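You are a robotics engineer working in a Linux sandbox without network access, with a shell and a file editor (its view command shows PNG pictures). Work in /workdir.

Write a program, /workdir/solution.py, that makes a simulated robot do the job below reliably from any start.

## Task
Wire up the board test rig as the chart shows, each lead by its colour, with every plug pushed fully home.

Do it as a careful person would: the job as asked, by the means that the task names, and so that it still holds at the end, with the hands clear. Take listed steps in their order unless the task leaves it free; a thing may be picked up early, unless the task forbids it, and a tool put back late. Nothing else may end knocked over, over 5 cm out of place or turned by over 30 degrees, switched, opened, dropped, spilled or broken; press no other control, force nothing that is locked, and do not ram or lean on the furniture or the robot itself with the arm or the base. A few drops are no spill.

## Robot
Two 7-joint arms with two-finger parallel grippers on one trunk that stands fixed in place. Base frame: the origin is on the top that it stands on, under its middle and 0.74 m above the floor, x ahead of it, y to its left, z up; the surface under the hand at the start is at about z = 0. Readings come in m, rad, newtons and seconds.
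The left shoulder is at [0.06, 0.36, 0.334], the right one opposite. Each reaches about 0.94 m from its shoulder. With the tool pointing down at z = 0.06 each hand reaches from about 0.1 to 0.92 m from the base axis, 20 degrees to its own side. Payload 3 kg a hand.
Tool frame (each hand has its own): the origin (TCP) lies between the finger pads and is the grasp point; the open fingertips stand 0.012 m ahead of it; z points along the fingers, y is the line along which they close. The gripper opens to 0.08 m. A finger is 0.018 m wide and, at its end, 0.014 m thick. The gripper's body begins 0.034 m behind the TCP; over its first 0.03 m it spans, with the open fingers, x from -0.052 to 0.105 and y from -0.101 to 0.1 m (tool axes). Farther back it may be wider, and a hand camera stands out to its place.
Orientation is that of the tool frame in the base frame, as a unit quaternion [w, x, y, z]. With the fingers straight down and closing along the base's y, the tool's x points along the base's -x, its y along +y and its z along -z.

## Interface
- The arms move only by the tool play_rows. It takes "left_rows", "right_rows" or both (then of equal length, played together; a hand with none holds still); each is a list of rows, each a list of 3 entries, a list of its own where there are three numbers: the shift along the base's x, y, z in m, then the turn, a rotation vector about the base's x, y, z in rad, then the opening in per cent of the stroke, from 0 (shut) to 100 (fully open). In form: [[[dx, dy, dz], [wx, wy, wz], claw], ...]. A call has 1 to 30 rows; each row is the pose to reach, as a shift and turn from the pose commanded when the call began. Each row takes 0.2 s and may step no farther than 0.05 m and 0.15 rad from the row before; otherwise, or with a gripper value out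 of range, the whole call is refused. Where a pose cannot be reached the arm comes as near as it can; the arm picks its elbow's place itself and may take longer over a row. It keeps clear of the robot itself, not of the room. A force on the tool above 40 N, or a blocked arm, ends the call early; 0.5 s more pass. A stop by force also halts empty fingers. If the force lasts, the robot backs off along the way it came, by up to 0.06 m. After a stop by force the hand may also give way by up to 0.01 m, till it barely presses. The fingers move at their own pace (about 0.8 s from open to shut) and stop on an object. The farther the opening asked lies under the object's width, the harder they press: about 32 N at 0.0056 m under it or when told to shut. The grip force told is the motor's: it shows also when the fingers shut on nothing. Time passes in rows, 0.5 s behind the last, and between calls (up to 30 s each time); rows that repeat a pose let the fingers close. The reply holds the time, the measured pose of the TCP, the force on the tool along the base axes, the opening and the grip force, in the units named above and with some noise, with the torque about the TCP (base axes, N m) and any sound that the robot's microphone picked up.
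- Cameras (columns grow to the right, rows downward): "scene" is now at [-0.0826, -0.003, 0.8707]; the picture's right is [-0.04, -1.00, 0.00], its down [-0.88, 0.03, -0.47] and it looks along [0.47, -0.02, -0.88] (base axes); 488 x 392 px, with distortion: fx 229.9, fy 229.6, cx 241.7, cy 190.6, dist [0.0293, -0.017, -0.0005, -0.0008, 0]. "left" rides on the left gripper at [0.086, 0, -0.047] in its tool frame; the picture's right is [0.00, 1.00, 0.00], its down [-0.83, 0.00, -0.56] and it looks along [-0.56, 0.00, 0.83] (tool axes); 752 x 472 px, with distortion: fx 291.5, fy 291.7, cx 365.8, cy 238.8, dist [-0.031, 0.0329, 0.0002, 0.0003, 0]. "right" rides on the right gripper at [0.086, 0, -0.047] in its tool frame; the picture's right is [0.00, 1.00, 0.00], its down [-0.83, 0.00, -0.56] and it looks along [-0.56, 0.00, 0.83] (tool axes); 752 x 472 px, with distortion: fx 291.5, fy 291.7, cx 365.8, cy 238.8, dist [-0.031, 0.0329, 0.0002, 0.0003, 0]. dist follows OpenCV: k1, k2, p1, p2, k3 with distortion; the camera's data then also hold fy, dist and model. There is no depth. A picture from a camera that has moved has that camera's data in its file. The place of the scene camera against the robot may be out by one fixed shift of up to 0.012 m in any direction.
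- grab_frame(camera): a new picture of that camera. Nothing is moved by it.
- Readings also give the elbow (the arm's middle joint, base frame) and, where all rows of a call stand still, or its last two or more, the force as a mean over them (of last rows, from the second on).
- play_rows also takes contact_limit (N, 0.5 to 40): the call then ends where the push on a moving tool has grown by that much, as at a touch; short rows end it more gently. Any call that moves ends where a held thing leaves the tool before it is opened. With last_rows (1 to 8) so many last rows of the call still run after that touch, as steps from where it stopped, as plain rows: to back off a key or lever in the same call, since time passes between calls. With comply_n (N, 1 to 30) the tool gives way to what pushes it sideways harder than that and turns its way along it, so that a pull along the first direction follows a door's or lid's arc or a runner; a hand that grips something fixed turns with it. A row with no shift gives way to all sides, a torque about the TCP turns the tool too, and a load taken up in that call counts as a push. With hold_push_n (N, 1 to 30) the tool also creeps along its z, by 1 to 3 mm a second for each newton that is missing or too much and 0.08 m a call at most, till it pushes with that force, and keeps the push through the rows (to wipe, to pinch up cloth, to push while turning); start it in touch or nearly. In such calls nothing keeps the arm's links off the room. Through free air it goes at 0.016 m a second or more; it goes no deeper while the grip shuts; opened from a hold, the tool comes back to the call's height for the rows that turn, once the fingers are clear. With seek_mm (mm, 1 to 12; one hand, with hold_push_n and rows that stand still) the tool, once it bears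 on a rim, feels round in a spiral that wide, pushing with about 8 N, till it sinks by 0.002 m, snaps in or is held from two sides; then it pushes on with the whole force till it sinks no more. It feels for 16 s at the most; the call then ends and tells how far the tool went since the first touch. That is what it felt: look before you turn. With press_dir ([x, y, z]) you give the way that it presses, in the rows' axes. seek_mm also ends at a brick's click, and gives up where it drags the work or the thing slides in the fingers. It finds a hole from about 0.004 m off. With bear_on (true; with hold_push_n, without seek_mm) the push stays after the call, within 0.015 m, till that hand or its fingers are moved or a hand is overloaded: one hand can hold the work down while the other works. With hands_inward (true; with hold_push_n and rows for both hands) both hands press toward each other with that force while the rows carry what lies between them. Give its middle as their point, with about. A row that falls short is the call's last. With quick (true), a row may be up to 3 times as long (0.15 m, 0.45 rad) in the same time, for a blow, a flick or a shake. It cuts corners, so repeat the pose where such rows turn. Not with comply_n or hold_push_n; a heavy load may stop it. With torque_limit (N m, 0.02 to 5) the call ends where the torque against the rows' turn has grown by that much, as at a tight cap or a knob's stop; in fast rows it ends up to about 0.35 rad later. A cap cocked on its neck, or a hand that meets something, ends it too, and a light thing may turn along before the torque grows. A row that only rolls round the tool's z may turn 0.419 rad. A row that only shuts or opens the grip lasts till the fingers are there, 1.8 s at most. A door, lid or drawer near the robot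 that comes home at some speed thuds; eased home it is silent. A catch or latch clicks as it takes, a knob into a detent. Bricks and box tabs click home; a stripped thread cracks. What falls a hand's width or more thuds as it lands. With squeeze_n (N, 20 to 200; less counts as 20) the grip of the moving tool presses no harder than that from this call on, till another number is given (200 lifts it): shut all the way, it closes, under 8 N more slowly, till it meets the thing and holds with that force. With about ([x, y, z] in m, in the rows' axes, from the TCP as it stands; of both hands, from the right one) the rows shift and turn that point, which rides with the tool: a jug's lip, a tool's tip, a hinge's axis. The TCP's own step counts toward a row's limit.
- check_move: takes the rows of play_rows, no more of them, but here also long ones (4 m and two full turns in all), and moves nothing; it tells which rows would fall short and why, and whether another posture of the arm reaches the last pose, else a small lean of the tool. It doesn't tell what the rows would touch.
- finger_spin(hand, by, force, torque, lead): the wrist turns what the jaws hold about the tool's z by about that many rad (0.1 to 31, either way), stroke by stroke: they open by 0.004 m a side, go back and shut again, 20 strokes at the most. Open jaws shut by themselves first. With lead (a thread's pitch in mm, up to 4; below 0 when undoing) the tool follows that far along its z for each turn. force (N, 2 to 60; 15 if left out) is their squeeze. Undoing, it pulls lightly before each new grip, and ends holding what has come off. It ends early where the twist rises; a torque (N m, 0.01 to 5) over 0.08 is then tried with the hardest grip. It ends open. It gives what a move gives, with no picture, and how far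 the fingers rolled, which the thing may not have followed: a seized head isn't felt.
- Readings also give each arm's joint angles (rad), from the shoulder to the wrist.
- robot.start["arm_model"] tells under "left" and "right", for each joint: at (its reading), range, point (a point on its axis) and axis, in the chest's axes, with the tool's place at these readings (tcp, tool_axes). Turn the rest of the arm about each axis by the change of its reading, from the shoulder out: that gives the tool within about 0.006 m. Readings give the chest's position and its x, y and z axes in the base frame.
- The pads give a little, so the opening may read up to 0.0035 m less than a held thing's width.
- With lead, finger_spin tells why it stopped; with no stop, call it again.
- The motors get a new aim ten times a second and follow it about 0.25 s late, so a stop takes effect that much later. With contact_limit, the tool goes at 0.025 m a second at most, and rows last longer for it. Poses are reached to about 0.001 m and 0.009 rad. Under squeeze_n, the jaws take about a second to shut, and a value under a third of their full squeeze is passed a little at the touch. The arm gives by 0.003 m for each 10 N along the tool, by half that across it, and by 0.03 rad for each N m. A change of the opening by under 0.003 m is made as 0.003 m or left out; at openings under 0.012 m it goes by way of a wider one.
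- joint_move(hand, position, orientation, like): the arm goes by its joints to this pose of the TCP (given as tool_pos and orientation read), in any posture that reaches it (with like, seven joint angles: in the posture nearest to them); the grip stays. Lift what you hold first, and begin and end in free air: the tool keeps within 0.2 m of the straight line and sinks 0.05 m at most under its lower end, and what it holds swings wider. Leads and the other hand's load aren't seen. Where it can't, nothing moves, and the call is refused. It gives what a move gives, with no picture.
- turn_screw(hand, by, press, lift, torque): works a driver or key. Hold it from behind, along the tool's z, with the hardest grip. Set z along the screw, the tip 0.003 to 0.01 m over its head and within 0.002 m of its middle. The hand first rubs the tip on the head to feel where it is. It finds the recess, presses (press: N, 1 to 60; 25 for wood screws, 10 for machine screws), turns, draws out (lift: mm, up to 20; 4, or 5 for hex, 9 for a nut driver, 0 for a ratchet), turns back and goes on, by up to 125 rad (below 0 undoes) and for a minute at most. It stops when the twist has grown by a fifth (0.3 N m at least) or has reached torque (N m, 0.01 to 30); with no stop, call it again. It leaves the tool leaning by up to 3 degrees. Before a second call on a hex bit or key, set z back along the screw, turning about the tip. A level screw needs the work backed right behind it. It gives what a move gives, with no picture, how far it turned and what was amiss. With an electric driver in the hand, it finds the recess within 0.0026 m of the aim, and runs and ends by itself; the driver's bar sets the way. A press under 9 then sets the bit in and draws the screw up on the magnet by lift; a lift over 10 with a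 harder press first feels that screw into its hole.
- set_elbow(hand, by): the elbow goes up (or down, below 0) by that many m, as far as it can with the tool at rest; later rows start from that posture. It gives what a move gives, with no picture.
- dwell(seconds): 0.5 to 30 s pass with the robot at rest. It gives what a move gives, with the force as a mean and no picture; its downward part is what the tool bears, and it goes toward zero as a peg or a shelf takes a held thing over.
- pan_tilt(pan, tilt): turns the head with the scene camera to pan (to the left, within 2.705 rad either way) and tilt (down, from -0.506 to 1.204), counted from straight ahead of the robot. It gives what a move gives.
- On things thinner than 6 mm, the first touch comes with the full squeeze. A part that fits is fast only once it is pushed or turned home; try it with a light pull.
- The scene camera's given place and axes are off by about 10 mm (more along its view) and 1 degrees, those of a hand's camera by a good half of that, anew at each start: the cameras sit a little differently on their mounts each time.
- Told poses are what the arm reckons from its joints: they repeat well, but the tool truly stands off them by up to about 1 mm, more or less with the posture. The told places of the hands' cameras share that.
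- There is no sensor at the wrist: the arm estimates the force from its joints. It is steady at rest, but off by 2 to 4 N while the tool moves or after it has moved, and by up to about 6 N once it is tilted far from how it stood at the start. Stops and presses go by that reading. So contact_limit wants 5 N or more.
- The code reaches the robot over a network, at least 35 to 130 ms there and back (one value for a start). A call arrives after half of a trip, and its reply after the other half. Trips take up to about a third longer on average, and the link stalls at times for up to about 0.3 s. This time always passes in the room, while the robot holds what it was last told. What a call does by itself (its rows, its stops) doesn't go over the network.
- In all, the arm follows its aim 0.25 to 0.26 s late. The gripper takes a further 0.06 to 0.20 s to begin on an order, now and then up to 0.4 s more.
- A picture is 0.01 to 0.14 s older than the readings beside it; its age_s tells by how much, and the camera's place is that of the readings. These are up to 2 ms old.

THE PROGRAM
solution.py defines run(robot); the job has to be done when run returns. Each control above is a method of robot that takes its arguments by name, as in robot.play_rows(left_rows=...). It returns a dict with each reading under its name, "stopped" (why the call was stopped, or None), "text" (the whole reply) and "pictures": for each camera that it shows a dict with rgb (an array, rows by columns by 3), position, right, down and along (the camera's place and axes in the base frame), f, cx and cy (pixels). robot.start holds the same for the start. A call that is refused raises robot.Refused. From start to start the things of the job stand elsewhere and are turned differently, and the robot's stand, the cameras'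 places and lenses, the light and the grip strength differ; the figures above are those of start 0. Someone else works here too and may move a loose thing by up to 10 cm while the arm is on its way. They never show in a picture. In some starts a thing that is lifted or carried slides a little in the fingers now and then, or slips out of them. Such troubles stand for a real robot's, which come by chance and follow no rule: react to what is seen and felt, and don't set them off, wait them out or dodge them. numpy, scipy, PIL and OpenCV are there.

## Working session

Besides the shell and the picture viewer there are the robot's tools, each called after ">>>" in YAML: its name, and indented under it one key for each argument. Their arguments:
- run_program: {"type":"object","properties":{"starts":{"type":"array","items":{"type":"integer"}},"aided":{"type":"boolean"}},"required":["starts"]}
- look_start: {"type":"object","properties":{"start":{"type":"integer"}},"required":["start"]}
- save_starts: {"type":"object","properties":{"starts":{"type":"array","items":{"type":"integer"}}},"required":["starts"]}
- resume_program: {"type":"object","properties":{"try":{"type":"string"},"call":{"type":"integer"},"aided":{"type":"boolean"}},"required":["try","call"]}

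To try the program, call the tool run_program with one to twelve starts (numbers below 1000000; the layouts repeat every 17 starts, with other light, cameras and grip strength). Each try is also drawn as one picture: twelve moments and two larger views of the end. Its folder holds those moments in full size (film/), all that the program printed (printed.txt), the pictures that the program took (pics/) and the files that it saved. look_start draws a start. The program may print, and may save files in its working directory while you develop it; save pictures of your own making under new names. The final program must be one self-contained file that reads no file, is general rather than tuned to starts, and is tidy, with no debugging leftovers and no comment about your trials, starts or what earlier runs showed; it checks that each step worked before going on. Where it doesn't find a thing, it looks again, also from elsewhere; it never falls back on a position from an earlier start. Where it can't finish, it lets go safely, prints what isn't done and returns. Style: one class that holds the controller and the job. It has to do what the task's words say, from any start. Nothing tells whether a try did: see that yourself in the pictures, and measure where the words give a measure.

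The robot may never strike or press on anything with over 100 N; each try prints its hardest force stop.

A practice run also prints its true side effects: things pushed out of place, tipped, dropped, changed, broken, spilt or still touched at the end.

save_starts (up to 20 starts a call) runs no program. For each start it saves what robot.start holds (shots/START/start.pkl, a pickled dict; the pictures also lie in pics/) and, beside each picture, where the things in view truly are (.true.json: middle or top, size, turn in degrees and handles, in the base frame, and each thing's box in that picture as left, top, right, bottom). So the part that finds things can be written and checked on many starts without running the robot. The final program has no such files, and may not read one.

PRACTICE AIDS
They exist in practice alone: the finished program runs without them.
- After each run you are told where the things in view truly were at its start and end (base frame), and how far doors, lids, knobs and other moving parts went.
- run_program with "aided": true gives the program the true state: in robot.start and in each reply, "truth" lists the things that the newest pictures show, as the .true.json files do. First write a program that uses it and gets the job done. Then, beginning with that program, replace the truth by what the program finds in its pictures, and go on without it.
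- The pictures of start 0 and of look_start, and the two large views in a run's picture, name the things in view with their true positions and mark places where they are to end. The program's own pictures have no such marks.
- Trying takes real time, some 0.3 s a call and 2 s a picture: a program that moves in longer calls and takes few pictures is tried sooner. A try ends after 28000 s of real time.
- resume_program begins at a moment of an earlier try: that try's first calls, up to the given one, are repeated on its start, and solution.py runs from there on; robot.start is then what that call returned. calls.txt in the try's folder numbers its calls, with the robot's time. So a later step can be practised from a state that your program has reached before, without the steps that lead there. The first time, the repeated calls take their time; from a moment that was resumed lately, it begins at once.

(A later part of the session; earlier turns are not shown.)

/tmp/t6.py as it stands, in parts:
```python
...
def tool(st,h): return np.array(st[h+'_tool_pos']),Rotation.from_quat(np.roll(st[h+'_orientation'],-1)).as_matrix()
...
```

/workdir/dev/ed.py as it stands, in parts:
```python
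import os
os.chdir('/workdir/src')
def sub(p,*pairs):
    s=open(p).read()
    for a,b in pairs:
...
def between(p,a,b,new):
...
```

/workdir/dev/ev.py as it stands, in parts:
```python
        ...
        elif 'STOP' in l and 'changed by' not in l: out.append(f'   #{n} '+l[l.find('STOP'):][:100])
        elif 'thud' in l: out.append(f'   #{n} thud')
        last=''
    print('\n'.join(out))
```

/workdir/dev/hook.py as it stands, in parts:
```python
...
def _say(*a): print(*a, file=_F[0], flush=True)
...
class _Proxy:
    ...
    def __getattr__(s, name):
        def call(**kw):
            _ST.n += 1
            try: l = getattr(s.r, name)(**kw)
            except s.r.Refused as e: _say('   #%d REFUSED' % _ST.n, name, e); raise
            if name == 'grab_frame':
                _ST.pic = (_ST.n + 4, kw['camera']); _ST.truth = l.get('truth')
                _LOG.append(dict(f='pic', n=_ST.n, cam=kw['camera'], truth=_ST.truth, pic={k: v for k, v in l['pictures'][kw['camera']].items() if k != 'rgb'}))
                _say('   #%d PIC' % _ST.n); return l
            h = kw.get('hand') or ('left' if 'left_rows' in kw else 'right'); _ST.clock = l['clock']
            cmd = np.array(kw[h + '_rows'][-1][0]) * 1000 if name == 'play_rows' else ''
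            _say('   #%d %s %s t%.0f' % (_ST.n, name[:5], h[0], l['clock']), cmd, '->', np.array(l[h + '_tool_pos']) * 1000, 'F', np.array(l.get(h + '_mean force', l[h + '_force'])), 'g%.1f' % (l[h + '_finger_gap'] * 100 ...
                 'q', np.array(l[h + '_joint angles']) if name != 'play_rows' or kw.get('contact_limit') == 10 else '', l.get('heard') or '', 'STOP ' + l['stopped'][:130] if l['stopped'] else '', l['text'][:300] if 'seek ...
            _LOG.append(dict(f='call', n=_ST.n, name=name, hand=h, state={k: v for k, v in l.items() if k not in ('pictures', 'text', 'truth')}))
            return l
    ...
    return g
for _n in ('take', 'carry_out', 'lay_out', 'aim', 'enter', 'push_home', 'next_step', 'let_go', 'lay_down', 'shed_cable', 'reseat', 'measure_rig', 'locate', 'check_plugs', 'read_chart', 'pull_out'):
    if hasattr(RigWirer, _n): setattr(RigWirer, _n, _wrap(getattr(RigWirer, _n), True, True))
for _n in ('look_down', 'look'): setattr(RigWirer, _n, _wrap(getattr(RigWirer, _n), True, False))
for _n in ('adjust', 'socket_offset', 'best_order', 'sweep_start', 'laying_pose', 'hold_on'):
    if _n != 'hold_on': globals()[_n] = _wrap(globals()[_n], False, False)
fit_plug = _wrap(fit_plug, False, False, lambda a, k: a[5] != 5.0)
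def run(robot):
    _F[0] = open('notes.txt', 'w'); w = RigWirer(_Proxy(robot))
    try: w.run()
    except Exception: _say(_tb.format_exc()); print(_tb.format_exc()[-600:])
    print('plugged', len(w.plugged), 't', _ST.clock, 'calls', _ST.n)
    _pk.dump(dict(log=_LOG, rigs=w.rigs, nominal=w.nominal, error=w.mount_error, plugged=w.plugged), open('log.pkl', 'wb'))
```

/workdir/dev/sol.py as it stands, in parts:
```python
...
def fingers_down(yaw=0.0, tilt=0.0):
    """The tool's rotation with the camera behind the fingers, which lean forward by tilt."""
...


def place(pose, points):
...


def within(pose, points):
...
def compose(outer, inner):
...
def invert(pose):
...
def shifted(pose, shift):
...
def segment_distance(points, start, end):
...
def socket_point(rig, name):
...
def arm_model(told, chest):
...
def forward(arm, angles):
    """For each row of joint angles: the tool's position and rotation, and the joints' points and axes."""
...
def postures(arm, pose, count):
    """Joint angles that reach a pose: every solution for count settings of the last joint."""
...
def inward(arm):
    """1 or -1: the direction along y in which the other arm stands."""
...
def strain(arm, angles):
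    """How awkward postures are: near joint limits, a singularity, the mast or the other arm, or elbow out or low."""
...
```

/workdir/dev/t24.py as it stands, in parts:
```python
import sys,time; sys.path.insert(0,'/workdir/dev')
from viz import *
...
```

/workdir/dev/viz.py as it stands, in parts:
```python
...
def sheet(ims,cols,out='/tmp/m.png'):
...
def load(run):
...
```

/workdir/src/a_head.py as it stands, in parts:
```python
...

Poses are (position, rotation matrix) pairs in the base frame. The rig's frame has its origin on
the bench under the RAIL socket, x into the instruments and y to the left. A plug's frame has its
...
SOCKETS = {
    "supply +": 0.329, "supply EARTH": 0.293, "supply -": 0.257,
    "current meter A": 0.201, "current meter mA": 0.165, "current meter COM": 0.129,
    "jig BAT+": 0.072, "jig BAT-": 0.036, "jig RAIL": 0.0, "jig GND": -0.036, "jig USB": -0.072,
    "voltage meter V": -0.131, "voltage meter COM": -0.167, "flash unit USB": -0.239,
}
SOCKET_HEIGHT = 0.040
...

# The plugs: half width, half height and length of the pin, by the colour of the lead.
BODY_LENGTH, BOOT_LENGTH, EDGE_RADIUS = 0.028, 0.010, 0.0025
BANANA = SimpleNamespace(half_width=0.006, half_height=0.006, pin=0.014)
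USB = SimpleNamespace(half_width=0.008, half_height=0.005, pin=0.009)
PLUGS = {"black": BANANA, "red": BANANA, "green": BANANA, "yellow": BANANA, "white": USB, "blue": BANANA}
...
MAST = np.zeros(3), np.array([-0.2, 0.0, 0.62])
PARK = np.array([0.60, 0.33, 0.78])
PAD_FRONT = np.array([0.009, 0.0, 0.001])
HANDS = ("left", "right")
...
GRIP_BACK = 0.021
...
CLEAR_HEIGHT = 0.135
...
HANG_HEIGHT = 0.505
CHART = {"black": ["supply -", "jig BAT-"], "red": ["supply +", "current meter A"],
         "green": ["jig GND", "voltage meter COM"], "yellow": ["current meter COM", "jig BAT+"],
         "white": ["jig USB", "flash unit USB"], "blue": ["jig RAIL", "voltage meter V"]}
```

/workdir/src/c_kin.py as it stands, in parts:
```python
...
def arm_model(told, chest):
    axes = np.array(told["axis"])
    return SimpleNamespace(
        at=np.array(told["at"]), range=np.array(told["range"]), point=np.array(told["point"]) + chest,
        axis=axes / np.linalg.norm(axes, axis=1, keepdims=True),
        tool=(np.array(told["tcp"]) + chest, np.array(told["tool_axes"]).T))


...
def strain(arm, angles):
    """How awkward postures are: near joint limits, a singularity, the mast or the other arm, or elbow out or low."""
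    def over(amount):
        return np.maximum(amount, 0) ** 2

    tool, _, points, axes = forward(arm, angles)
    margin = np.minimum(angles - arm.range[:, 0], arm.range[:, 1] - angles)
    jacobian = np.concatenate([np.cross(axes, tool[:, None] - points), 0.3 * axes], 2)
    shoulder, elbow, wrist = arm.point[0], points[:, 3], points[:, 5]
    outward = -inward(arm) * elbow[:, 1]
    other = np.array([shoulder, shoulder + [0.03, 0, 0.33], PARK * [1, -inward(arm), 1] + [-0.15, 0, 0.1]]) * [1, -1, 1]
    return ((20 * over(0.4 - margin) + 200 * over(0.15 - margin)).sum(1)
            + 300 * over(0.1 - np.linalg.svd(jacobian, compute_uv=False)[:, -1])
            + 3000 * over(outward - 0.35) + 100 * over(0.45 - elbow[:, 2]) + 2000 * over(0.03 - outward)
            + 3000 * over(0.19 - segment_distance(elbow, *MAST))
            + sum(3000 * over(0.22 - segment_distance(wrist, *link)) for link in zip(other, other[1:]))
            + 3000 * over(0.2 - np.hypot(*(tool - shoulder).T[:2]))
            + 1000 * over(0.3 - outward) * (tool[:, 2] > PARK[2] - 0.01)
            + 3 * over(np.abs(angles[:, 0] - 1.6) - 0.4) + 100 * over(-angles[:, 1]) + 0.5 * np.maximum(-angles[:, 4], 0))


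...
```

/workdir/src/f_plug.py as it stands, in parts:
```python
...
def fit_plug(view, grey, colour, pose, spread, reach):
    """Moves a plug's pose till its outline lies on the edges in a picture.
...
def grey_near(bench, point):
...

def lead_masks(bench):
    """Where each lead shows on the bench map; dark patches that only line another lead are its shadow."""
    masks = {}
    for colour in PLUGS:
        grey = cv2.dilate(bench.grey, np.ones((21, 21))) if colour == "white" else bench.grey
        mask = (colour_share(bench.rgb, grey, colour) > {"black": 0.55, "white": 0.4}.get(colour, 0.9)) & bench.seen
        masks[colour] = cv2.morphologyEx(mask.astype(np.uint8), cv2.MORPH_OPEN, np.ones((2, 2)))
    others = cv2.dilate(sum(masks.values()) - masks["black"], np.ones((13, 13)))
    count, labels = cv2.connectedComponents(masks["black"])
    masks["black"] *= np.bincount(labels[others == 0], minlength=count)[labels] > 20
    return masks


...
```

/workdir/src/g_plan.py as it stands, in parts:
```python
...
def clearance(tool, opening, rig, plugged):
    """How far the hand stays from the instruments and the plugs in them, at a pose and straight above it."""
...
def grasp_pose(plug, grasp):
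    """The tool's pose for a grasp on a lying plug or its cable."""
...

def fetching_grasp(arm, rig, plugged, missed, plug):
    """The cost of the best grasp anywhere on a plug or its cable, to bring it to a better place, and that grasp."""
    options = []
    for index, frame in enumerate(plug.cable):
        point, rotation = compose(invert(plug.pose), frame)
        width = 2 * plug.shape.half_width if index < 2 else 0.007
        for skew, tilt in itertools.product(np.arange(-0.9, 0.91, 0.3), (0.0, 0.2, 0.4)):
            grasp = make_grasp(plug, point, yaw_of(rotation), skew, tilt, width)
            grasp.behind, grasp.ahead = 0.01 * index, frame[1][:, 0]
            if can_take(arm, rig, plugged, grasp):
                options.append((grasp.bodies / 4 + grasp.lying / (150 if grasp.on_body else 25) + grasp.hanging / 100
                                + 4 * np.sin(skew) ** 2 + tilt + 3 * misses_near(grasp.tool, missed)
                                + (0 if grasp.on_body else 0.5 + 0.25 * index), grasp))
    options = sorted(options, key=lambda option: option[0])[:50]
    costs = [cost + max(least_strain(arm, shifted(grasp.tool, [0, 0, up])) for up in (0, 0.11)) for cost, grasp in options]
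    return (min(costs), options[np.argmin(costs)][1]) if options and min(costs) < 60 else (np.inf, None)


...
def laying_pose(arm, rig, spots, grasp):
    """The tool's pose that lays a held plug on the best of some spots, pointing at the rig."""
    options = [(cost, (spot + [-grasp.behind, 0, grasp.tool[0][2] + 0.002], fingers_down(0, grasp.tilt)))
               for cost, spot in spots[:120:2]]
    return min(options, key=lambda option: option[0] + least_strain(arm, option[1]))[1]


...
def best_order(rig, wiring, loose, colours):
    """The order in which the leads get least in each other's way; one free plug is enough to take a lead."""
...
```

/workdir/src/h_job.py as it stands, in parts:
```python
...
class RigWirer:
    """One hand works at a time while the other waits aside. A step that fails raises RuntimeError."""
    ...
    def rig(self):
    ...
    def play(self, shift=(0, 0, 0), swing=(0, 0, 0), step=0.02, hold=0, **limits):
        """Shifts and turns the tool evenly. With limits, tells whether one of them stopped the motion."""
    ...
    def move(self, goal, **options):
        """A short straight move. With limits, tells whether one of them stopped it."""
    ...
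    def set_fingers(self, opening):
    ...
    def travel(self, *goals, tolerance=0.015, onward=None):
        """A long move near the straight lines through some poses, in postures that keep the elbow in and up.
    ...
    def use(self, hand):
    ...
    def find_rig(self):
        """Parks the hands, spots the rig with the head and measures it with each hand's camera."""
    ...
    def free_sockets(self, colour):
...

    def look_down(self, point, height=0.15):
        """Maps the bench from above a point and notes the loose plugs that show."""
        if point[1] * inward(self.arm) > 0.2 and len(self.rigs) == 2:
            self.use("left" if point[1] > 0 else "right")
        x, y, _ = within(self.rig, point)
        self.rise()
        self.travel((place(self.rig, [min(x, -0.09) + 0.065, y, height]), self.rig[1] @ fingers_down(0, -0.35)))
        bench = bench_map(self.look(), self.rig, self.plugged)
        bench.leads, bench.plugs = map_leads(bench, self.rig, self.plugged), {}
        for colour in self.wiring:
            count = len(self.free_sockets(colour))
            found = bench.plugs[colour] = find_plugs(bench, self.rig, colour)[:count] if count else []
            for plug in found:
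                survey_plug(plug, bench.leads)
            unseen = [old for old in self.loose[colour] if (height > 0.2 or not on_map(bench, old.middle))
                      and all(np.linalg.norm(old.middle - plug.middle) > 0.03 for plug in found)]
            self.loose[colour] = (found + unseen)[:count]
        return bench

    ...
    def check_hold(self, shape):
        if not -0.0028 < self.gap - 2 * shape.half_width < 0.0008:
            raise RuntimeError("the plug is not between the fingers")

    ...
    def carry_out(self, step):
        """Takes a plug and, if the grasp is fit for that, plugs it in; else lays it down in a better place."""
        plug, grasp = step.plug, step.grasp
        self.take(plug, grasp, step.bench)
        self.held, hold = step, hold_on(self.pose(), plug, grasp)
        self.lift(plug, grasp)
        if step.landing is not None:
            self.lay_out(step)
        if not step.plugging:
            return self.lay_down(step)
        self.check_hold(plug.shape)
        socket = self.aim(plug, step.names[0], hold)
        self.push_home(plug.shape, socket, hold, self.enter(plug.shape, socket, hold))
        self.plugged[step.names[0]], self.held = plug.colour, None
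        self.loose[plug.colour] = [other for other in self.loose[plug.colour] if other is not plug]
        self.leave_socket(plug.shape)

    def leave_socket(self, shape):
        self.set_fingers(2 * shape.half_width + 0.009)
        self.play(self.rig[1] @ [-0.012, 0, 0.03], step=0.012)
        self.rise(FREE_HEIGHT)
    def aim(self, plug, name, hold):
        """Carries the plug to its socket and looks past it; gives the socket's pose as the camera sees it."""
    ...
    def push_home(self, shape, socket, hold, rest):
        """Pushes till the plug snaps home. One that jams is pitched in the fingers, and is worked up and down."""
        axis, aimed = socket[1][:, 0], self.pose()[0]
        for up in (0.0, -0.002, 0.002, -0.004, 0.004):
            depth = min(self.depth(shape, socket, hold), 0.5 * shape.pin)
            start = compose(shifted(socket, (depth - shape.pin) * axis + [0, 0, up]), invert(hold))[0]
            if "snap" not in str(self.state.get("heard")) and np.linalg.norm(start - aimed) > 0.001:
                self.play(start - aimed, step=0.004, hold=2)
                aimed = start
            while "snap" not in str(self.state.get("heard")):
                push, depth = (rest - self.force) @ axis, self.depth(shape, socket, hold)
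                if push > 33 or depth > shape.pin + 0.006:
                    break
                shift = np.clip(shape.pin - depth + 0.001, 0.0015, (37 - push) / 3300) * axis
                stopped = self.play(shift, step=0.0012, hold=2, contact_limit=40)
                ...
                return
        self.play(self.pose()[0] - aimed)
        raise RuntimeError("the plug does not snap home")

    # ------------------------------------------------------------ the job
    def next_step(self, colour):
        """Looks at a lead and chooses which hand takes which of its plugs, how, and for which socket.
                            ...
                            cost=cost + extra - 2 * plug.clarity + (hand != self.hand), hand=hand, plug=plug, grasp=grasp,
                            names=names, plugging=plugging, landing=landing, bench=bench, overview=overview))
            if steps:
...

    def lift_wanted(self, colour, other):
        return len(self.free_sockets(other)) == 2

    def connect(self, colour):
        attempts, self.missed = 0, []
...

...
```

```bash
cd /workdir; cat > /tmp/e.py <<'E'
import sys; sys.path.insert(0,'/workdir/dev')
from ed import *
sub('a_head.py',("# The plugs: half width, half height and length of the pin, by the colour of the lead.",
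 "# The plugs by the colour of the lead: their sizes, and the widest gap of fingers that hold one fit for use."),
 ("pin=0.014)","pin=0.014, widest=0.0139)"),("pin=0.009)","pin=0.009, widest=0.0163)"))
sub('h_job.py',("if not -0.0028 < self.gap - 2 * shape.half_width < 0.0008:","if not 2 * shape.half_width - 0.0028 < self.gap < shape.widest:"),
("""                if push > 33 or depth > shape.pin + 0.006:
                    break
""","""                if push > 33 or depth > shape.pin + 0.004:
                    break
"""),
("""            else:
                return
        self.play(self.pose()[0] - aimed)""","""            else:
                return
            if depth > shape.pin + 0.004:
                break
        self.play(self.pose()[0] - aimed)"""),
("""    def look_down(self, point, height=0.15):""","""    def look_down(self, point, height=0.15, nearest=-0.09):"""),
("[min(x, -0.09) + 0.065, y, height]","[min(x, nearest) + 0.065, y, height]"),
("""        self.plugged[step.names[0]], self.held = plug.colour, None
        self.loose[plug.colour] = [other for other in self.loose[plug.colour] if other is not plug]
        self.leave_socket(plug.shape)

    def leave_socket(self, shape):
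        self.set_fingers(2 * shape.half_width + 0.009)
""","""        self.leave_socket(plug, step.names[0])

    def leave_socket(self, plug, name):
        self.plugged[name], self.held = plug.colour, None
        self.loose[plug.colour] = [other for other in self.loose[plug.colour] if other is not plug]
        self.set_fingers(2 * plug.shape.half_width + 0.009)
"""))
between('h_job.py','    def connect(self',None,'''    def attempt(self, action, *arguments):
        """Does something; if that fails, says why and frees the hand. Tells whether it worked."""
        for act in (lambda: action(*arguments), self.let_go, self.let_go):
            try:
                act()
                return act != self.let_go
            except (RuntimeError, self.robot.Refused) as trouble:
                print(f"Trouble: {trouble}")
        return False

    def advance(self, colour):
        step = self.next_step(colour)
        self.use(step.hand)
        if not self.attempt(self.carry_out, step) and step.names[0] not in self.plugged and step.at_socket:
            self.check_socket(colour, step.names[0])

    def connect(self, colour):
        attempts, self.missed = 0, []
        while self.free_sockets(colour) and attempts < 6:
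            count = len(self.plugged)
            try:
                self.attempt(self.advance, colour)
            except LookupError as trouble:
                print(f"The {colour} lead has to wait: {trouble}")
                return
            attempts = 0 if len(self.plugged) > count else attempts + 1

    def check_socket(self, colour, name):
        """Looks at a socket from above. A plug that stands out of it is pushed home, a missing one is noted."""
        was_in = self.plugged.pop(name, None)
        for aside in (0.0, 0.03, -0.03):
            bench = self.look_down(place(self.rig, [0, SOCKETS[name] + aside, 0]), 0.15, nearest=-0.03)
            socket = socket_point(self.rig, name), self.rig[1]
            plug = plug_at_socket(bench, socket, colour)
            if plug and was_in and within(socket, plug.pose[0])[0] > -0.0015:
                self.plugged[name] = colour
                return
            if plug and (aside or not was_in):
                return self.reseat(plug, name, bench)

    def reseat(self, plug, name, bench):
        socket = socket_point(self.rig, name), self.rig[1]
        grasp = socket_grasp(self.rig, plug, socket)
        self.travel((np.r_[grasp.tool[0][:2], CLEAR_HEIGHT], grasp.tool[1]), onward=grasp.tool)
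        self.opening[self.hand] = grasp.opening
        self.move(shifted(grasp.tool, [0, 0, 0.03]), hold=2)
        if self.move(grasp.tool, step=0.003, contact_limit=7):
            raise RuntimeError("something lies under the hand")
        self.set_fingers(0.0)
        self.check_hold(plug.shape)
        self.held = SimpleNamespace(plug=plug, grasp=grasp, landing=None, overview=bench,
                                    names=sorted(self.wiring[plug.colour], key=name.__ne__))
        self.push_home(plug.shape, socket, compose(invert(self.pose()), plug.pose), self.force)
        self.leave_socket(plug, name)

    def wire_up(self):
        self.wiring = CHART
        self.find_rig()
        for _ in range(4):
            colours = [colour for colour in self.wiring if self.free_sockets(colour)]
            while colours:
                colour, *colours = best_order(self.rig, self.wiring, self.loose, colours)
                self.connect(colour)
            for name in sorted(self.plugged, key=lambda name: inward(self.arm) * SOCKETS[name]):
                self.attempt(self.check_socket, self.plugged[name], name)
            if not any(map(self.free_sockets, self.wiring)):
                return

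    def run(self):
        if not self.attempt(self.wire_up):
            self.attempt(self.wire_up)
        self.attempt(self.park)
        for colour in self.wiring:
            for name in self.free_sockets(colour):
                print(f"Not done: the {colour} lead is not in the socket {name}.")


def run(robot):
    RigWirer(robot).run()
''')
sub('h_job.py',("landing=landing, bench=bench, overview=overview))","landing=landing, bench=bench, overview=overview, at_socket=False))"),
("""        socket = self.aim(plug, step.names[0], hold)
""","""        socket, step.at_socket = self.aim(plug, step.names[0], hold), True
"""))
between('f_plug.py','def lead_masks(','def lead_masks(','''def plug_at_socket(bench, socket, colour):
    """The plug of this colour that sticks in a socket, wholly or in part, in a view from above, or None."""
    shape, fitted = PLUGS[colour], []
    for out in (0.0, 0.006, 0.012):
        start = shifted(socket, -out * socket[1][:, 0])
        pose, fits = fit_plug(bench.view, grey_near(bench, start[0] - [0.03, 0, 0]), colour, start,
                              [0.003, 0.001, 0.0005, 0.02, 0.02, 0.05], 4.0)
        if fits.sum() > 0.4 * max(len(fits), 50) and -shape.pin < within(socket, pose[0])[0] < 0.002:
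            fitted.append(SimpleNamespace(colour=colour, shape=shape, pose=pose, clarity=fits.mean(),
                                          middle=place(pose, [-BODY_LENGTH / 2, 0, 0])))
    return max(fitted, key=lambda plug: plug.clarity, default=None)


''')
between('g_plan.py','def fetching_grasp(','def fetching_grasp(','''def socket_grasp(rig, plug, socket):
    """The most upright grasp on a plug in a socket that leaves the hand room to push it home."""
    grasp = SimpleNamespace(point=np.array([-GRIP_BACK, 0, 0]), yaw=0.0, on_body=True, behind=0.007,
                            height=SOCKET_HEIGHT - plug.shape.half_height + 0.0012,
                            opening=2 * plug.shape.half_width + 0.009)
    for grasp.tilt in np.arange(0.25, 0.56, 0.025):
        if clearance(grasp_pose(socket, grasp), grasp.opening, rig, []) > 0.002:
            break
    grasp.tool = grasp_pose((plug.pose[0], socket[1]), grasp)
    return grasp


''')
sub('g_plan.py',("(spot + [-grasp.behind, 0, grasp.tool[0][2] + 0.002], fingers_down(0, grasp.tilt))","(spot + [-grasp.behind, 0, min(grasp.tool[0][2], 0.017)], fingers_down(0, grasp.tilt))"))
E
python3 /tmp/e.py; sed -i "s/'reseat', /'reseat', 'check_socket', /; s/'laying_pose', /'laying_pose', 'plug_at_socket', /; s/a\[5\] != 5.0/a[5] not in (4.0, 5.0)/" dev/hook.py; sh dev/mk.sh
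cat > dev/ex7.py <<'E'

def _exp(self):
    self.wiring = CHART
    self.find_rig()
    RigWirer.lift_wanted = lambda s, a, b: True
    globals()['crossing_leads'] = lambda l, c: ['red'] if c == 'white' and not _ST.__dict__.get('once') else []
    def lp(arm, rig, spot, grasp):
        side, top = inward(arm), HANG_HEIGHT - grasp.behind
        return [(place((spot, rig[1]), [-back, side * aside, max(top - drop, 0.13)]), rig[1] @ fingers_down(0, grasp.tilt))
            for back, aside, drop in ((0.02, 0.02, 0.0), (0.02, 0.02, 0.06), (0.07, 0.025, 0.15), (0.11, 0.035, 0.25), (0.09, 0.07, 0.32))]
    globals()['landing_path'] = lp
    self.attempt(self.advance, 'white'); _ST.once = True
    self.look_down(place(self.rig, [-0.1, -0.15, 0]))
    print([(t['name'], t['centre'], t['yaw'], t['tilt']) for t in _ST.truth if 'white test' in t['name']])
    for k in range(2):
        if self.free_sockets('white'): self.attempt(self.advance, 'white')
    self.look_down(place(self.rig, [-0.1, -0.15, 0]))
    print([(t['name'], t['centre'], t['yaw'], t['tilt']) for t in _ST.truth if 'white test' in t['name']])
RigWirer.run = _exp
E
sh dev/mk.sh dev/ex7.py
```

```text
(no output)
```

>>> run_program:
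  starts: [5,16]
  aided: true

```text
start 5: the program ran to its end; ended at 231 s after 107 calls; force stops 0; side effects: none; picture: runs/014_start5/film.png
truly, at the start (base frame, m): black rig lead middle [0.28, 0.311, 0.003]; red rig lead middle [0.218, 0.153, 0.003]; green rig lead middle [0.305, 0.099, 0.002]; green test plug middle [0.414, 0.155, 0.006], turned -82.0 degrees; green test plug middle [0.42, 0.113, 0.006], turned -82.0 degrees; yellow rig lead middle [0.317, -0.01, 0.003]; yellow test plug middle [0.412, 0.064, 0.006], turned -62.0 degrees; yellow test plug middle [0.431, 0.027, 0.006], turned -62.0 degrees; white rig lead middle [0.309, -0.129, 0.002]; white test plug middle [0.427, -0.134, 0.005], turned -102.0 degrees; white test plug middle [0.418, -0.175, 0.005], turned -102.0 degrees; blue rig lead middle [0.264, -0.314, 0.003]
truly, at the end (base frame, m): red rig lead middle [0.218, 0.153, 0.003]; green rig lead middle [0.305, 0.099, 0.002]; green test plug middle [0.42, 0.113, 0.006], turned -82.0 degrees; yellow rig lead middle [0.317, -0.01, 0.003]; yellow test plug middle [0.412, 0.064, 0.006], turned -62.0 degrees; yellow test plug middle [0.431, 0.027, 0.006], turned -62.0 degrees; white rig lead middle [0.336, -0.275, 0.012]; white test plug middle [0.455, -0.257, 0.039], turned -90.0 degrees; white test plug middle [0.304, -0.163, 0.005], turned 21.0 degrees; blue rig lead middle [0.264, -0.314, 0.002]; blue test plug middle [0.373, -0.263, 0.006], turned -75.0 degrees; blue test plug middle [0.383, -0.304, 0.006], turned -75.0 degrees
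[('white test plug', [0.455, -0.257, 0.039], -90.0, 93), ('white test plug', [0.304, -0.163, 0.005], 21.0, 90)]
Trouble: the arm fell short of its goal
Trouble: the arm fell short of its goal
[('white test plug', [0.455, -0.257, 0.039], -90.0, 93), ('white test plug', [0.304, -0.163, 0.005], 21.0, 90)]
plugged 1 t 231.4 calls 107

start 16: the program ran to its end; ended at 323 s after 150 calls; force stops 0; side effects: none; picture: runs/014_start16/film.png
truly, at the start (base frame, m): black rig lead middle [0.24, 0.087, 0.003]; black test plug middle [0.322, 0.173, 0.006], turned -54.0 degrees; black test plug middle [0.347, 0.14, 0.006], turned -54.0 degrees; red rig lead middle [0.268, 0.0, 0.003]; red test plug middle [0.361, 0.076, 0.006], turned -61.0 degrees; red test plug middle [0.382, 0.04, 0.006], turned -61.0 degrees; green rig lead middle [0.257, -0.081, 0.003]; green test plug middle [0.354, -0.011, 0.006], turned -64.0 degrees; green test plug middle [0.372, -0.049, 0.006], turned -64.0 degrees; yellow rig lead middle [0.321, -0.162, 0.003]; yellow test plug middle [0.431, -0.114, 0.006], turned -76.0 degrees; yellow test plug middle [0.441, -0.155, 0.006], turned -76.0 degrees; white rig lead middle [0.263, -0.238, 0.002]; white test plug middle [0.38, -0.247, 0.005], turned -104.0 degrees; white test plug middle [0.369, -0.287, 0.005], turned -104.0 degrees; blue rig lead middle [0.321, -0.332, 0.003]
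truly, at the end (base frame, m): black rig lead middle [0.24, 0.087, 0.003]; black test plug middle [0.322, 0.173, 0.006], turned -54.0 degrees; black test plug middle [0.347, 0.14, 0.006], turned -54.0 degrees; red rig lead middle [0.268, 0.0, 0.003]; red test plug middle [0.361, 0.076, 0.006], turned -61.0 degrees; red test plug middle [0.382, 0.04, 0.006], turned -61.0 degrees; green rig lead middle [0.257, -0.081, 0.003]; green test plug middle [0.354, -0.011, 0.006], turned -64.0 degrees; green test plug middle [0.372, -0.049, 0.006], turned -64.0 degrees; yellow rig lead middle [0.321, -0.162, 0.003]; yellow test plug middle [0.431, -0.114, 0.006], turned -76.0 degrees; yellow test plug middle [0.441, -0.155, 0.006], turned -76.0 degrees; white rig lead middle [0.336, -0.234, 0.01]; white test plug middle [0.421, -0.305, 0.009], turned 104.0 degrees; white test plug middle [0.455, -0.19, 0.041], turned -92.0 degrees; blue rig lead middle [0.323, -0.325, 0.003]
Trouble: the arm fell short of its goal
[('white test plug', [0.37, -0.272, 0.009], -89.0, 73), ('white test plug', [0.304, -0.211, 0.005], -4.0, 91)]
Trouble: the plug is not between the fingers
[('white test plug', [0.421, -0.305, 0.009], 104.0, 94), ('white test plug', [0.455, -0.19, 0.041], -92.0, 87)]
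plugged 1 t 323.4 calls 150
```

```bash
cd /workdir; python3 dev/ev.py 014_start5 014_start16; grep -B7 "^!! take.*short" runs/014_start5/notes.txt | cut -c1-170 | sed 's/  */ /g' | head -9;  grep -B5 "^!! [el].*short" runs/014_start16/notes.txt | cut -c1-170 | sed 's/  */ /g' | head -8; python3 - <<'E'
import sys; sys.path.insert(0,'/workdir/dev')
from viz import *
ims=[]
for r in ('014_start5','014_start16'):
  D=load(r)
  L=[l for l in D['log'] if l['f']=='look_down'][2:]
  L=[l for l in L if abs(D['pics'][l['n']]['pic']['position'][2]-0.22)<0.04][:4]
  for l in L:
    n=l['n']; im=cv2.imread(D['file'][n])[:340,150:600][::-1,::-1,::-1].copy()
    im=np.clip(im*(125/np.median(im)),0,255).astype(np.uint8)
    cv2.putText(im,str(n),(5,20),0,.7,(255,0,255),2); ims.append(im)
sheet(ims,4)
E
```

```text
== 014_start5
#50 l white 427,-135 y-13 c1.9 >USB s0.0  L370,-158
   #76 seek
#88 l white 304,-162 y111 c1.9 >USB s-0.4  
   #90 #90 REFUSED joint_move it found no way there; noth
   #92 #92 REFUSED joint_move it found no way there; noth
   #94 !! take ('the arm fell short of its goal')
#99 l white 304,-163 y111 c1.9 >USB s-0.4  
   #100 #100 REFUSED joint_move it found no way there; not
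   #102 #102 REFUSED joint_move it found no way there; not
   #104 !! take ('the arm fell short of its goal')
== 014_start16
#54 l white 380,-247 y-14 c1.9 >USB s0.0  L370,-195
   #71 #71 REFUSED joint_move it found no way there; noth
   #72 !! lay_out ('the arm fell short of its goal')
#94 l white 305,-211 y87 c1.9 >USB s0.0  
   #111 #111 REFUSED joint_move it found no way there; not
   #123 seek
#138 r white 416,-302 y43 c1.9 >USB s-0.4 l50  
   #145 !! take ('the plug is not between the fingers')
> take (<white [ 303.8 -162.4 4.7] yaw 111 c1.85>, <at [-21. 0.] yaw -0.4 tilt 0.25 b0 l0 h0>)
 #89 joint l t198 -> [ 340.8 -164.9 143.2] F [ 1.8 0.6 -0.6] g24.9 q [ 1.8 0.6 -0.9 1.9 0.7 1. 1.3] 
 #90 REFUSED joint_move it found no way there; nothing moved
 #91 play_ l t201 [-28.8 -3.4 -6.8] -> [ 311.7 -168.2 136.3] F [ 1.8 -0.5 1.4] g24.9 q 
 #92 REFUSED joint_move it found no way there; nothing moved
 #93 play_ l t201 [-5.4 -0.7 -1.3] -> [ 311.6 -168.4 136.4] F [ 1.7 -0.5 1.1] g24.9 q 
 #94 play_ l t203 [ -5.3 -0.5 -75.3] -> [ 311.7 -168.3 136.3] F [ 1.8 -0.5 1.1] g33.9 q 
!! take RuntimeError('the arm fell short of its goal')
--
 #68 play_ l t139 [-49.9 -5.4 -89.2] -> [ 299.7 -220.1 348.3] F [ 0.5 -0.2 -1.6] g15.1 q [ 1. 0.2 0.3 1.9 -0.5 1.1 1.5] 
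 #69 play_ l t144 [ -40.2 -9.6 -100.3] -> [ 259.5 -229.6 248.3] F [-0.2 -0.6 0.4] g15.1 q [ 1. 0.3 0.3 2. -0.6 0.9 1.7] 
 #70 play_ l t146 [ 19.9 -35.2 -70.3] -> [ 267.5 -243.9 217.4] F [ 0.2 0.2 -1.9] g15.1 q [ 1. 0.4 0.3 1.9 -0.7 0.9 1.8] 
 #71 REFUSED joint_move it found no way there; nothing moved
 #72 play_ l t147 [ 11.9 -20.9 -39.4] -> [ 267.6 -243.9 217.6] F [ 0.3 0.1 -1.6] g15.1 q 
!! lay_out RuntimeError('the arm fell short of its goal')
```

View /tmp/m.png

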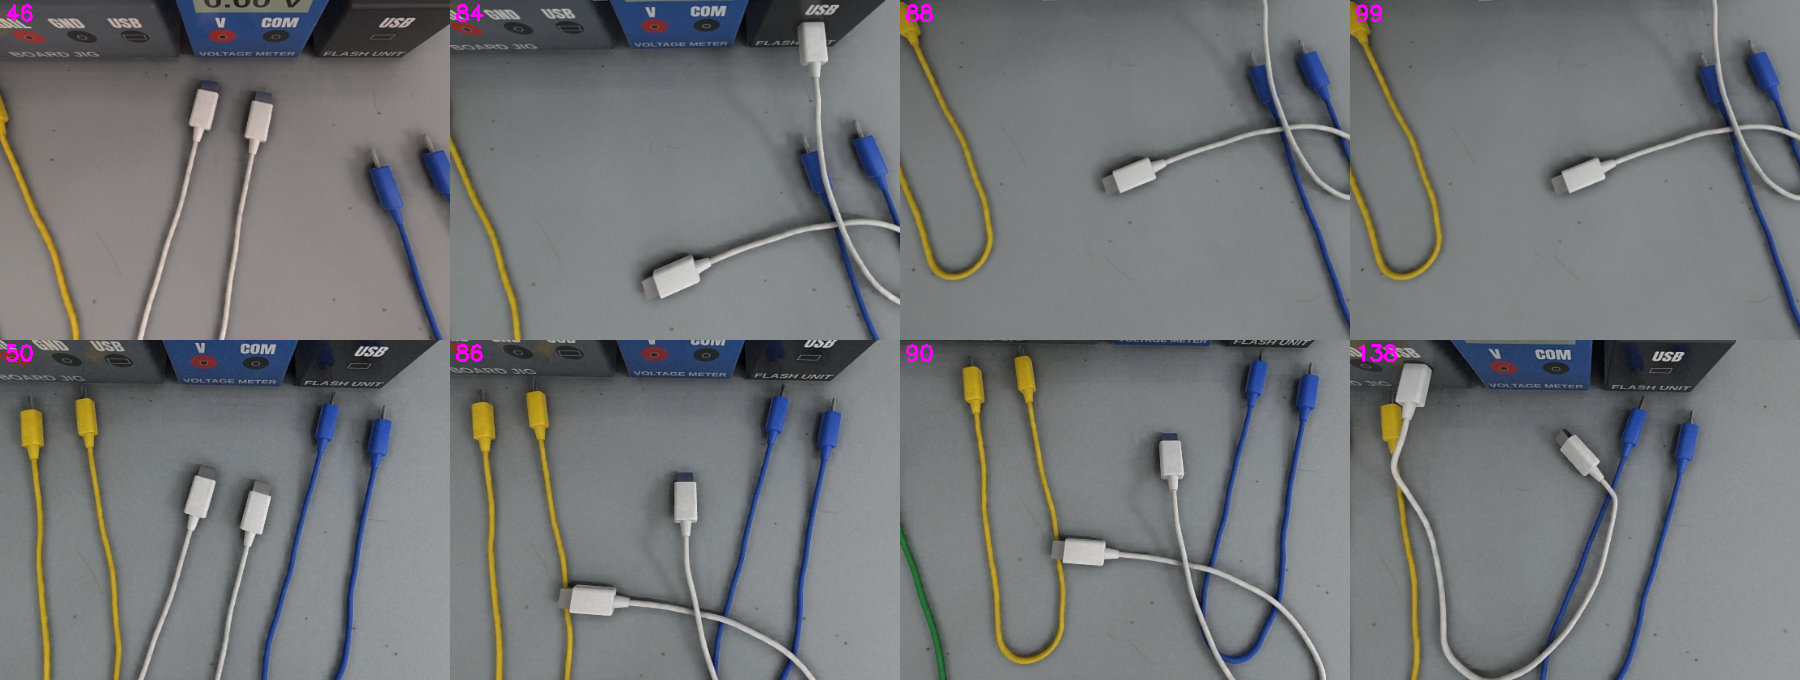

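```bash
cd /workdir; cat > /tmp/f.py <<'E'
import sys; sys.path.insert(0,'/workdir/dev')
from viz import *
np.set_printoptions(precision=2,suppress=True,linewidth=200)
for r,s,ns in (('014_start5',5,(89,91,93,94)),('014_start16',16,(66,67,68,69,70,72))):
  D=load(r); S=pickle.load(open(f'/workdir/shots/{s}/start.pkl','rb'))
  arm=arm_model(S['arm_model']['left'],np.array(S['chest position']))
  for l in D['log']:
    if l['f']=='call' and l['n'] in ns:
        st=l['state']; q=np.array(st['left_joint angles']); p,R,pts,_=forward(arm,q[None])
        print(l['n'],q,'elbow',st['left_elbow'],'wrist',pts[0,5],'tcp',p[0],st["left joints allow a turn about the tool's z of"],strain(arm,q[None]))
  A=postures(arm,(p[0],R[0]),60); c=strain(arm,A)
  for k in np.argsort(c)[:4]: print('   ',A[k],c[k],forward(arm,A[k][None])[2][0,3])
E
python3 /tmp/f.py; grep -n "^9[3-9] \|^10[0-1] " runs/014_start5/calls.txt | cut -c1-300 | head; sed -n 95,99p runs/014_start5/calls.txt | cut -c1-300
```

```text
93:93 207.8 s play_rows
94:94 210.7 s joint_move
95:95 210.8 s grab_frame
96:96 215.2 s joint_move
97:97 215.3 s grab_frame
98:98 221.7 s play_rows
99:99 222.5 s play_rows
100:100 223.3 s play_rows
101:101 228.4 s play_rows
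95 210.8 s grab_frame
96 215.2 s joint_move
97 215.3 s grab_frame
98 221.7 s play_rows
99 222.5 s play_rowsTraceback (most recent call last):
  File "/tmp/f.py", line 10, in <module>
    print(l['n'],q,'elbow',st['left_elbow'],'wrist',pts[0,5],'tcp',p[0],st["left joints allow a turn about the tool's z of"],strain(arm,q[None]))
                                                                        ~~^^^^^^^^^^^^^^^^^^^^^^^^^^^^^^^^^^^^^^^^^^^^^^^^^^
KeyError: "left joints allow a turn about the tool's z of"
```

```bash
cd /workdir; sed -i "s/st\[\"left joints allow a turn about the tool's z of\"\]/[(k,v) for k,v in st.items() if 'allow' in k or 'short' in k]/" /tmp/f.py; python3 /tmp/f.py
```

```text
89 [ 1.84  0.64 -0.87  1.93  0.7   1.    1.32] elbow [0.058, 0.12, 0.5561] wrist [ 0.3  -0.12  0.36] tcp [ 0.34 -0.17  0.14] [] [0.]
91 [ 2.1   0.86 -1.09  1.88  0.73  1.15  2.07] elbow [-0.01, 0.0951, 0.5112] wrist [ 0.25 -0.16  0.35] tcp [ 0.31 -0.17  0.14] [("left joints allow a turn about the tool's z of", [6.283, 0.0])] [7.98]
93 [ 2.1   0.86 -1.09  1.88  0.73  1.15  2.08] elbow [-0.0089, 0.095, 0.511] wrist [ 0.25 -0.16  0.35] tcp [ 0.31 -0.17  0.14] [("left joints allow a turn about the tool's z of", [6.283, 0.0])] [8.48]
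94 [ 2.1   0.86 -1.09  1.88  0.73  1.15  2.08] elbow [-0.0089, 0.095, 0.511] wrist [ 0.25 -0.16  0.35] tcp [ 0.31 -0.17  0.14] [("left joints allow a turn about the tool's z of", [6.283, 0.0])] [8.48]
    [ 0.6   0.55  0.59  1.9  -0.44  1.02 -3.45] 2.1424409887579667 [0.22 0.2  0.57]
    [ 0.42  0.64  0.8   1.89 -0.6   1.08 -3.36] 2.36710355139087 [0.25 0.21 0.55]
    [ 0.82  0.49  0.35  1.91 -0.29  0.98 -3.55] 2.9761254820241483 [0.19 0.18 0.58]
    [ 0.27  0.77  1.    1.87 -0.77  1.17 -3.26] 2.976425001128867 [0.28 0.23 0.53]
66 [ 1.06  0.17  0.17  1.49 -0.41  1.35  1.28] elbow [0.114, 0.2357, 0.632] wrist [ 0.25 -0.13  0.68] tcp [ 0.35 -0.22  0.5 ] [("left joints allow a turn about the tool's z of", [4.887, -0.698])] [0.27]
67 [ 0.92  0.17  0.32  1.65 -0.46  1.22  1.35] elbow [0.119, 0.241, 0.6323] wrist [ 0.25 -0.13  0.62] tcp [ 0.35 -0.22  0.44] [("left joints allow a turn about the tool's z of", [5.061, -0.698])] [0.47]
68 [ 0.95  0.18  0.34  1.85 -0.51  1.06  1.52] elbow [0.115, 0.236, 0.631] wrist [ 0.22 -0.13  0.54] tcp [ 0.3  -0.22  0.35] [("left joints allow a turn about the tool's z of", [5.236, -0.524])] [0.44]
69 [ 1.01  0.29  0.34  1.96 -0.63  0.91  1.72] elbow [0.1249, 0.205, 0.614] wrist [ 0.19 -0.14  0.44] tcp [ 0.26 -0.23  0.25] [("left joints allow a turn about the tool's z of", [0.0, 0.0])] [0.46]
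70 [ 1.02  0.38  0.32  1.91 -0.68  0.88  1.75] elbow [0.137, 0.1839, 0.5981] wrist [ 0.2  -0.16  0.41] tcp [ 0.27 -0.24  0.22] [("left joints allow a turn about the tool's z of", [0.0, -0.175])] [0.54]
72 [ 1.02  0.38  0.32  1.91 -0.68  0.88  1.75] elbow [0.137, 0.1839, 0.5981] wrist [ 0.2  -0.16  0.41] tcp [ 0.27 -0.24  0.22] [("left joints allow a turn about the tool's z of", [0.0, -0.175])] [0.54]
    [ 2.    0.47 -0.75  1.94 -0.11  0.74  1.4 ] 0.05324962107892715 [0.03 0.16 0.59]
    [ 2.14  0.54 -0.9   1.94  0.04  0.74  1.3 ] 0.05714828396789323 [0.   0.15 0.58]
    [ 1.82  0.41 -0.55  1.94 -0.26  0.76  1.49] 0.1279695884082226 [0.05 0.16 0.59]
    [ 2.24  0.62 -1.02  1.94  0.19  0.75  1.2 ] 0.17349507291628447 [-0.02  0.14  0.57]
```

```bash
cd /workdir; cat > /tmp/e.py <<'E'
import sys; sys.path.insert(0,'/workdir/dev')
from ed import *
sub('c_kin.py',("""    axes = np.array(told["axis"])
    return SimpleNamespace(
        at=np.array(told["at"]), range=np.array(told["range"]), point""","""    \"\"\"An arm's joints; the last one's range is cut short, so that each turn of the hand is reached one way only.\"\"\"
    axes, ranges = np.array(told["axis"]), np.array(told["range"])
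    ranges[6] = np.clip(ranges[6], -3.0, 3.0)
    return SimpleNamespace(
        at=np.array(told["at"]), range=ranges, point"""),
("    tool, _, points, axes = forward(arm, angles)\n","    tool, rotation, points, axes = forward(arm, angles)\n    corners = tool[:, None] + HAND_CORNERS @ rotation.swapaxes(1, 2)\n"),
("            + 3000 * over(0.2 - np.hypot(*(tool - shoulder).T[:2]))\n",
 """            + sum(5000 * over(0.18 - segment_distance(corners, base * [1, 1, 0], base)).sum(1)
                  for base in (shoulder, other[0]))
            + 5000 * over(0.11 - segment_distance(corners, *MAST)).sum(1)
"""))
sub('a_head.py',("PAD_FRONT = ","HAND_CORNERS = np.array([[0.1, 0.0, -0.06], [0.0, 0.1, -0.06], [0.0, -0.1, -0.06]])\nPAD_FRONT = "))
sub('h_job.py',("        return len(self.free_sockets(other)) == 2\n","""        middles = [np.mean([SOCKETS[name] for name in self.wiring[lead]]) for lead in (colour, other)]
        return abs(middles[0] - middles[1]) > 0.3
"""))
E
python3 /tmp/e.py; python3 - <<'E'
import pickle
S=pickle.load(open('/workdir/shots/5/start.pkl','rb')); print(S['arm_model']['right']['range'][6])
s=open('/workdir/dev/hook.py').read()
s=s.replace("def run(robot):\n","def print(*a, _p=print, **k):\n    if 'file' in k or str(a[0]).startswith(('plugged', 'Not done', 'Trace')): _p(*a, **k)\n    else: _p('PRINT', *a, file=_F[0])\ndef run(robot):\n")
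s=s.replace("_say('   #%d REFUSED' % _ST.n, name, e)","_say('   #%d REFUSED' % _ST.n, name, e, np.array(kw.get('position', 0)) * 1000, np.array(kw.get('like', 0)))")
s=s.replace("print(_tb.format_exc()[-600:])","print('Trace', _tb.format_exc()[-400:])")
open('/workdir/dev/hook.py','w').write(s)
s=open('/workdir/dev/ev.py').read()
s=s.replace("        elif 'thud' in l:","        elif ' pop' in l: out.append(f'   #{n} POP')\n        elif l.startswith('PRINT The'): out.append('   '+l[:70])\n        elif 'thud' in l:")
s=s.replace("    print('\\n'.join(out))","""    import os
    if os.environ.get('Q'): out=[o for i,o in enumerate(out) if 'seek' not in o and (o[0]!='#' or 'FETCH' in o or ' L' in o or any(x[0]!='#' and 'seek' not in x for x in __import__('itertools').takewhile(lambda x:x[0]!='#',out[i+1:])))]
    print('\\n'.join(out))""")
open('/workdir/dev/ev.py','w').write(s)
E
sh dev/mk.sh
```

```text
[-3.64774, 2.07694]
```

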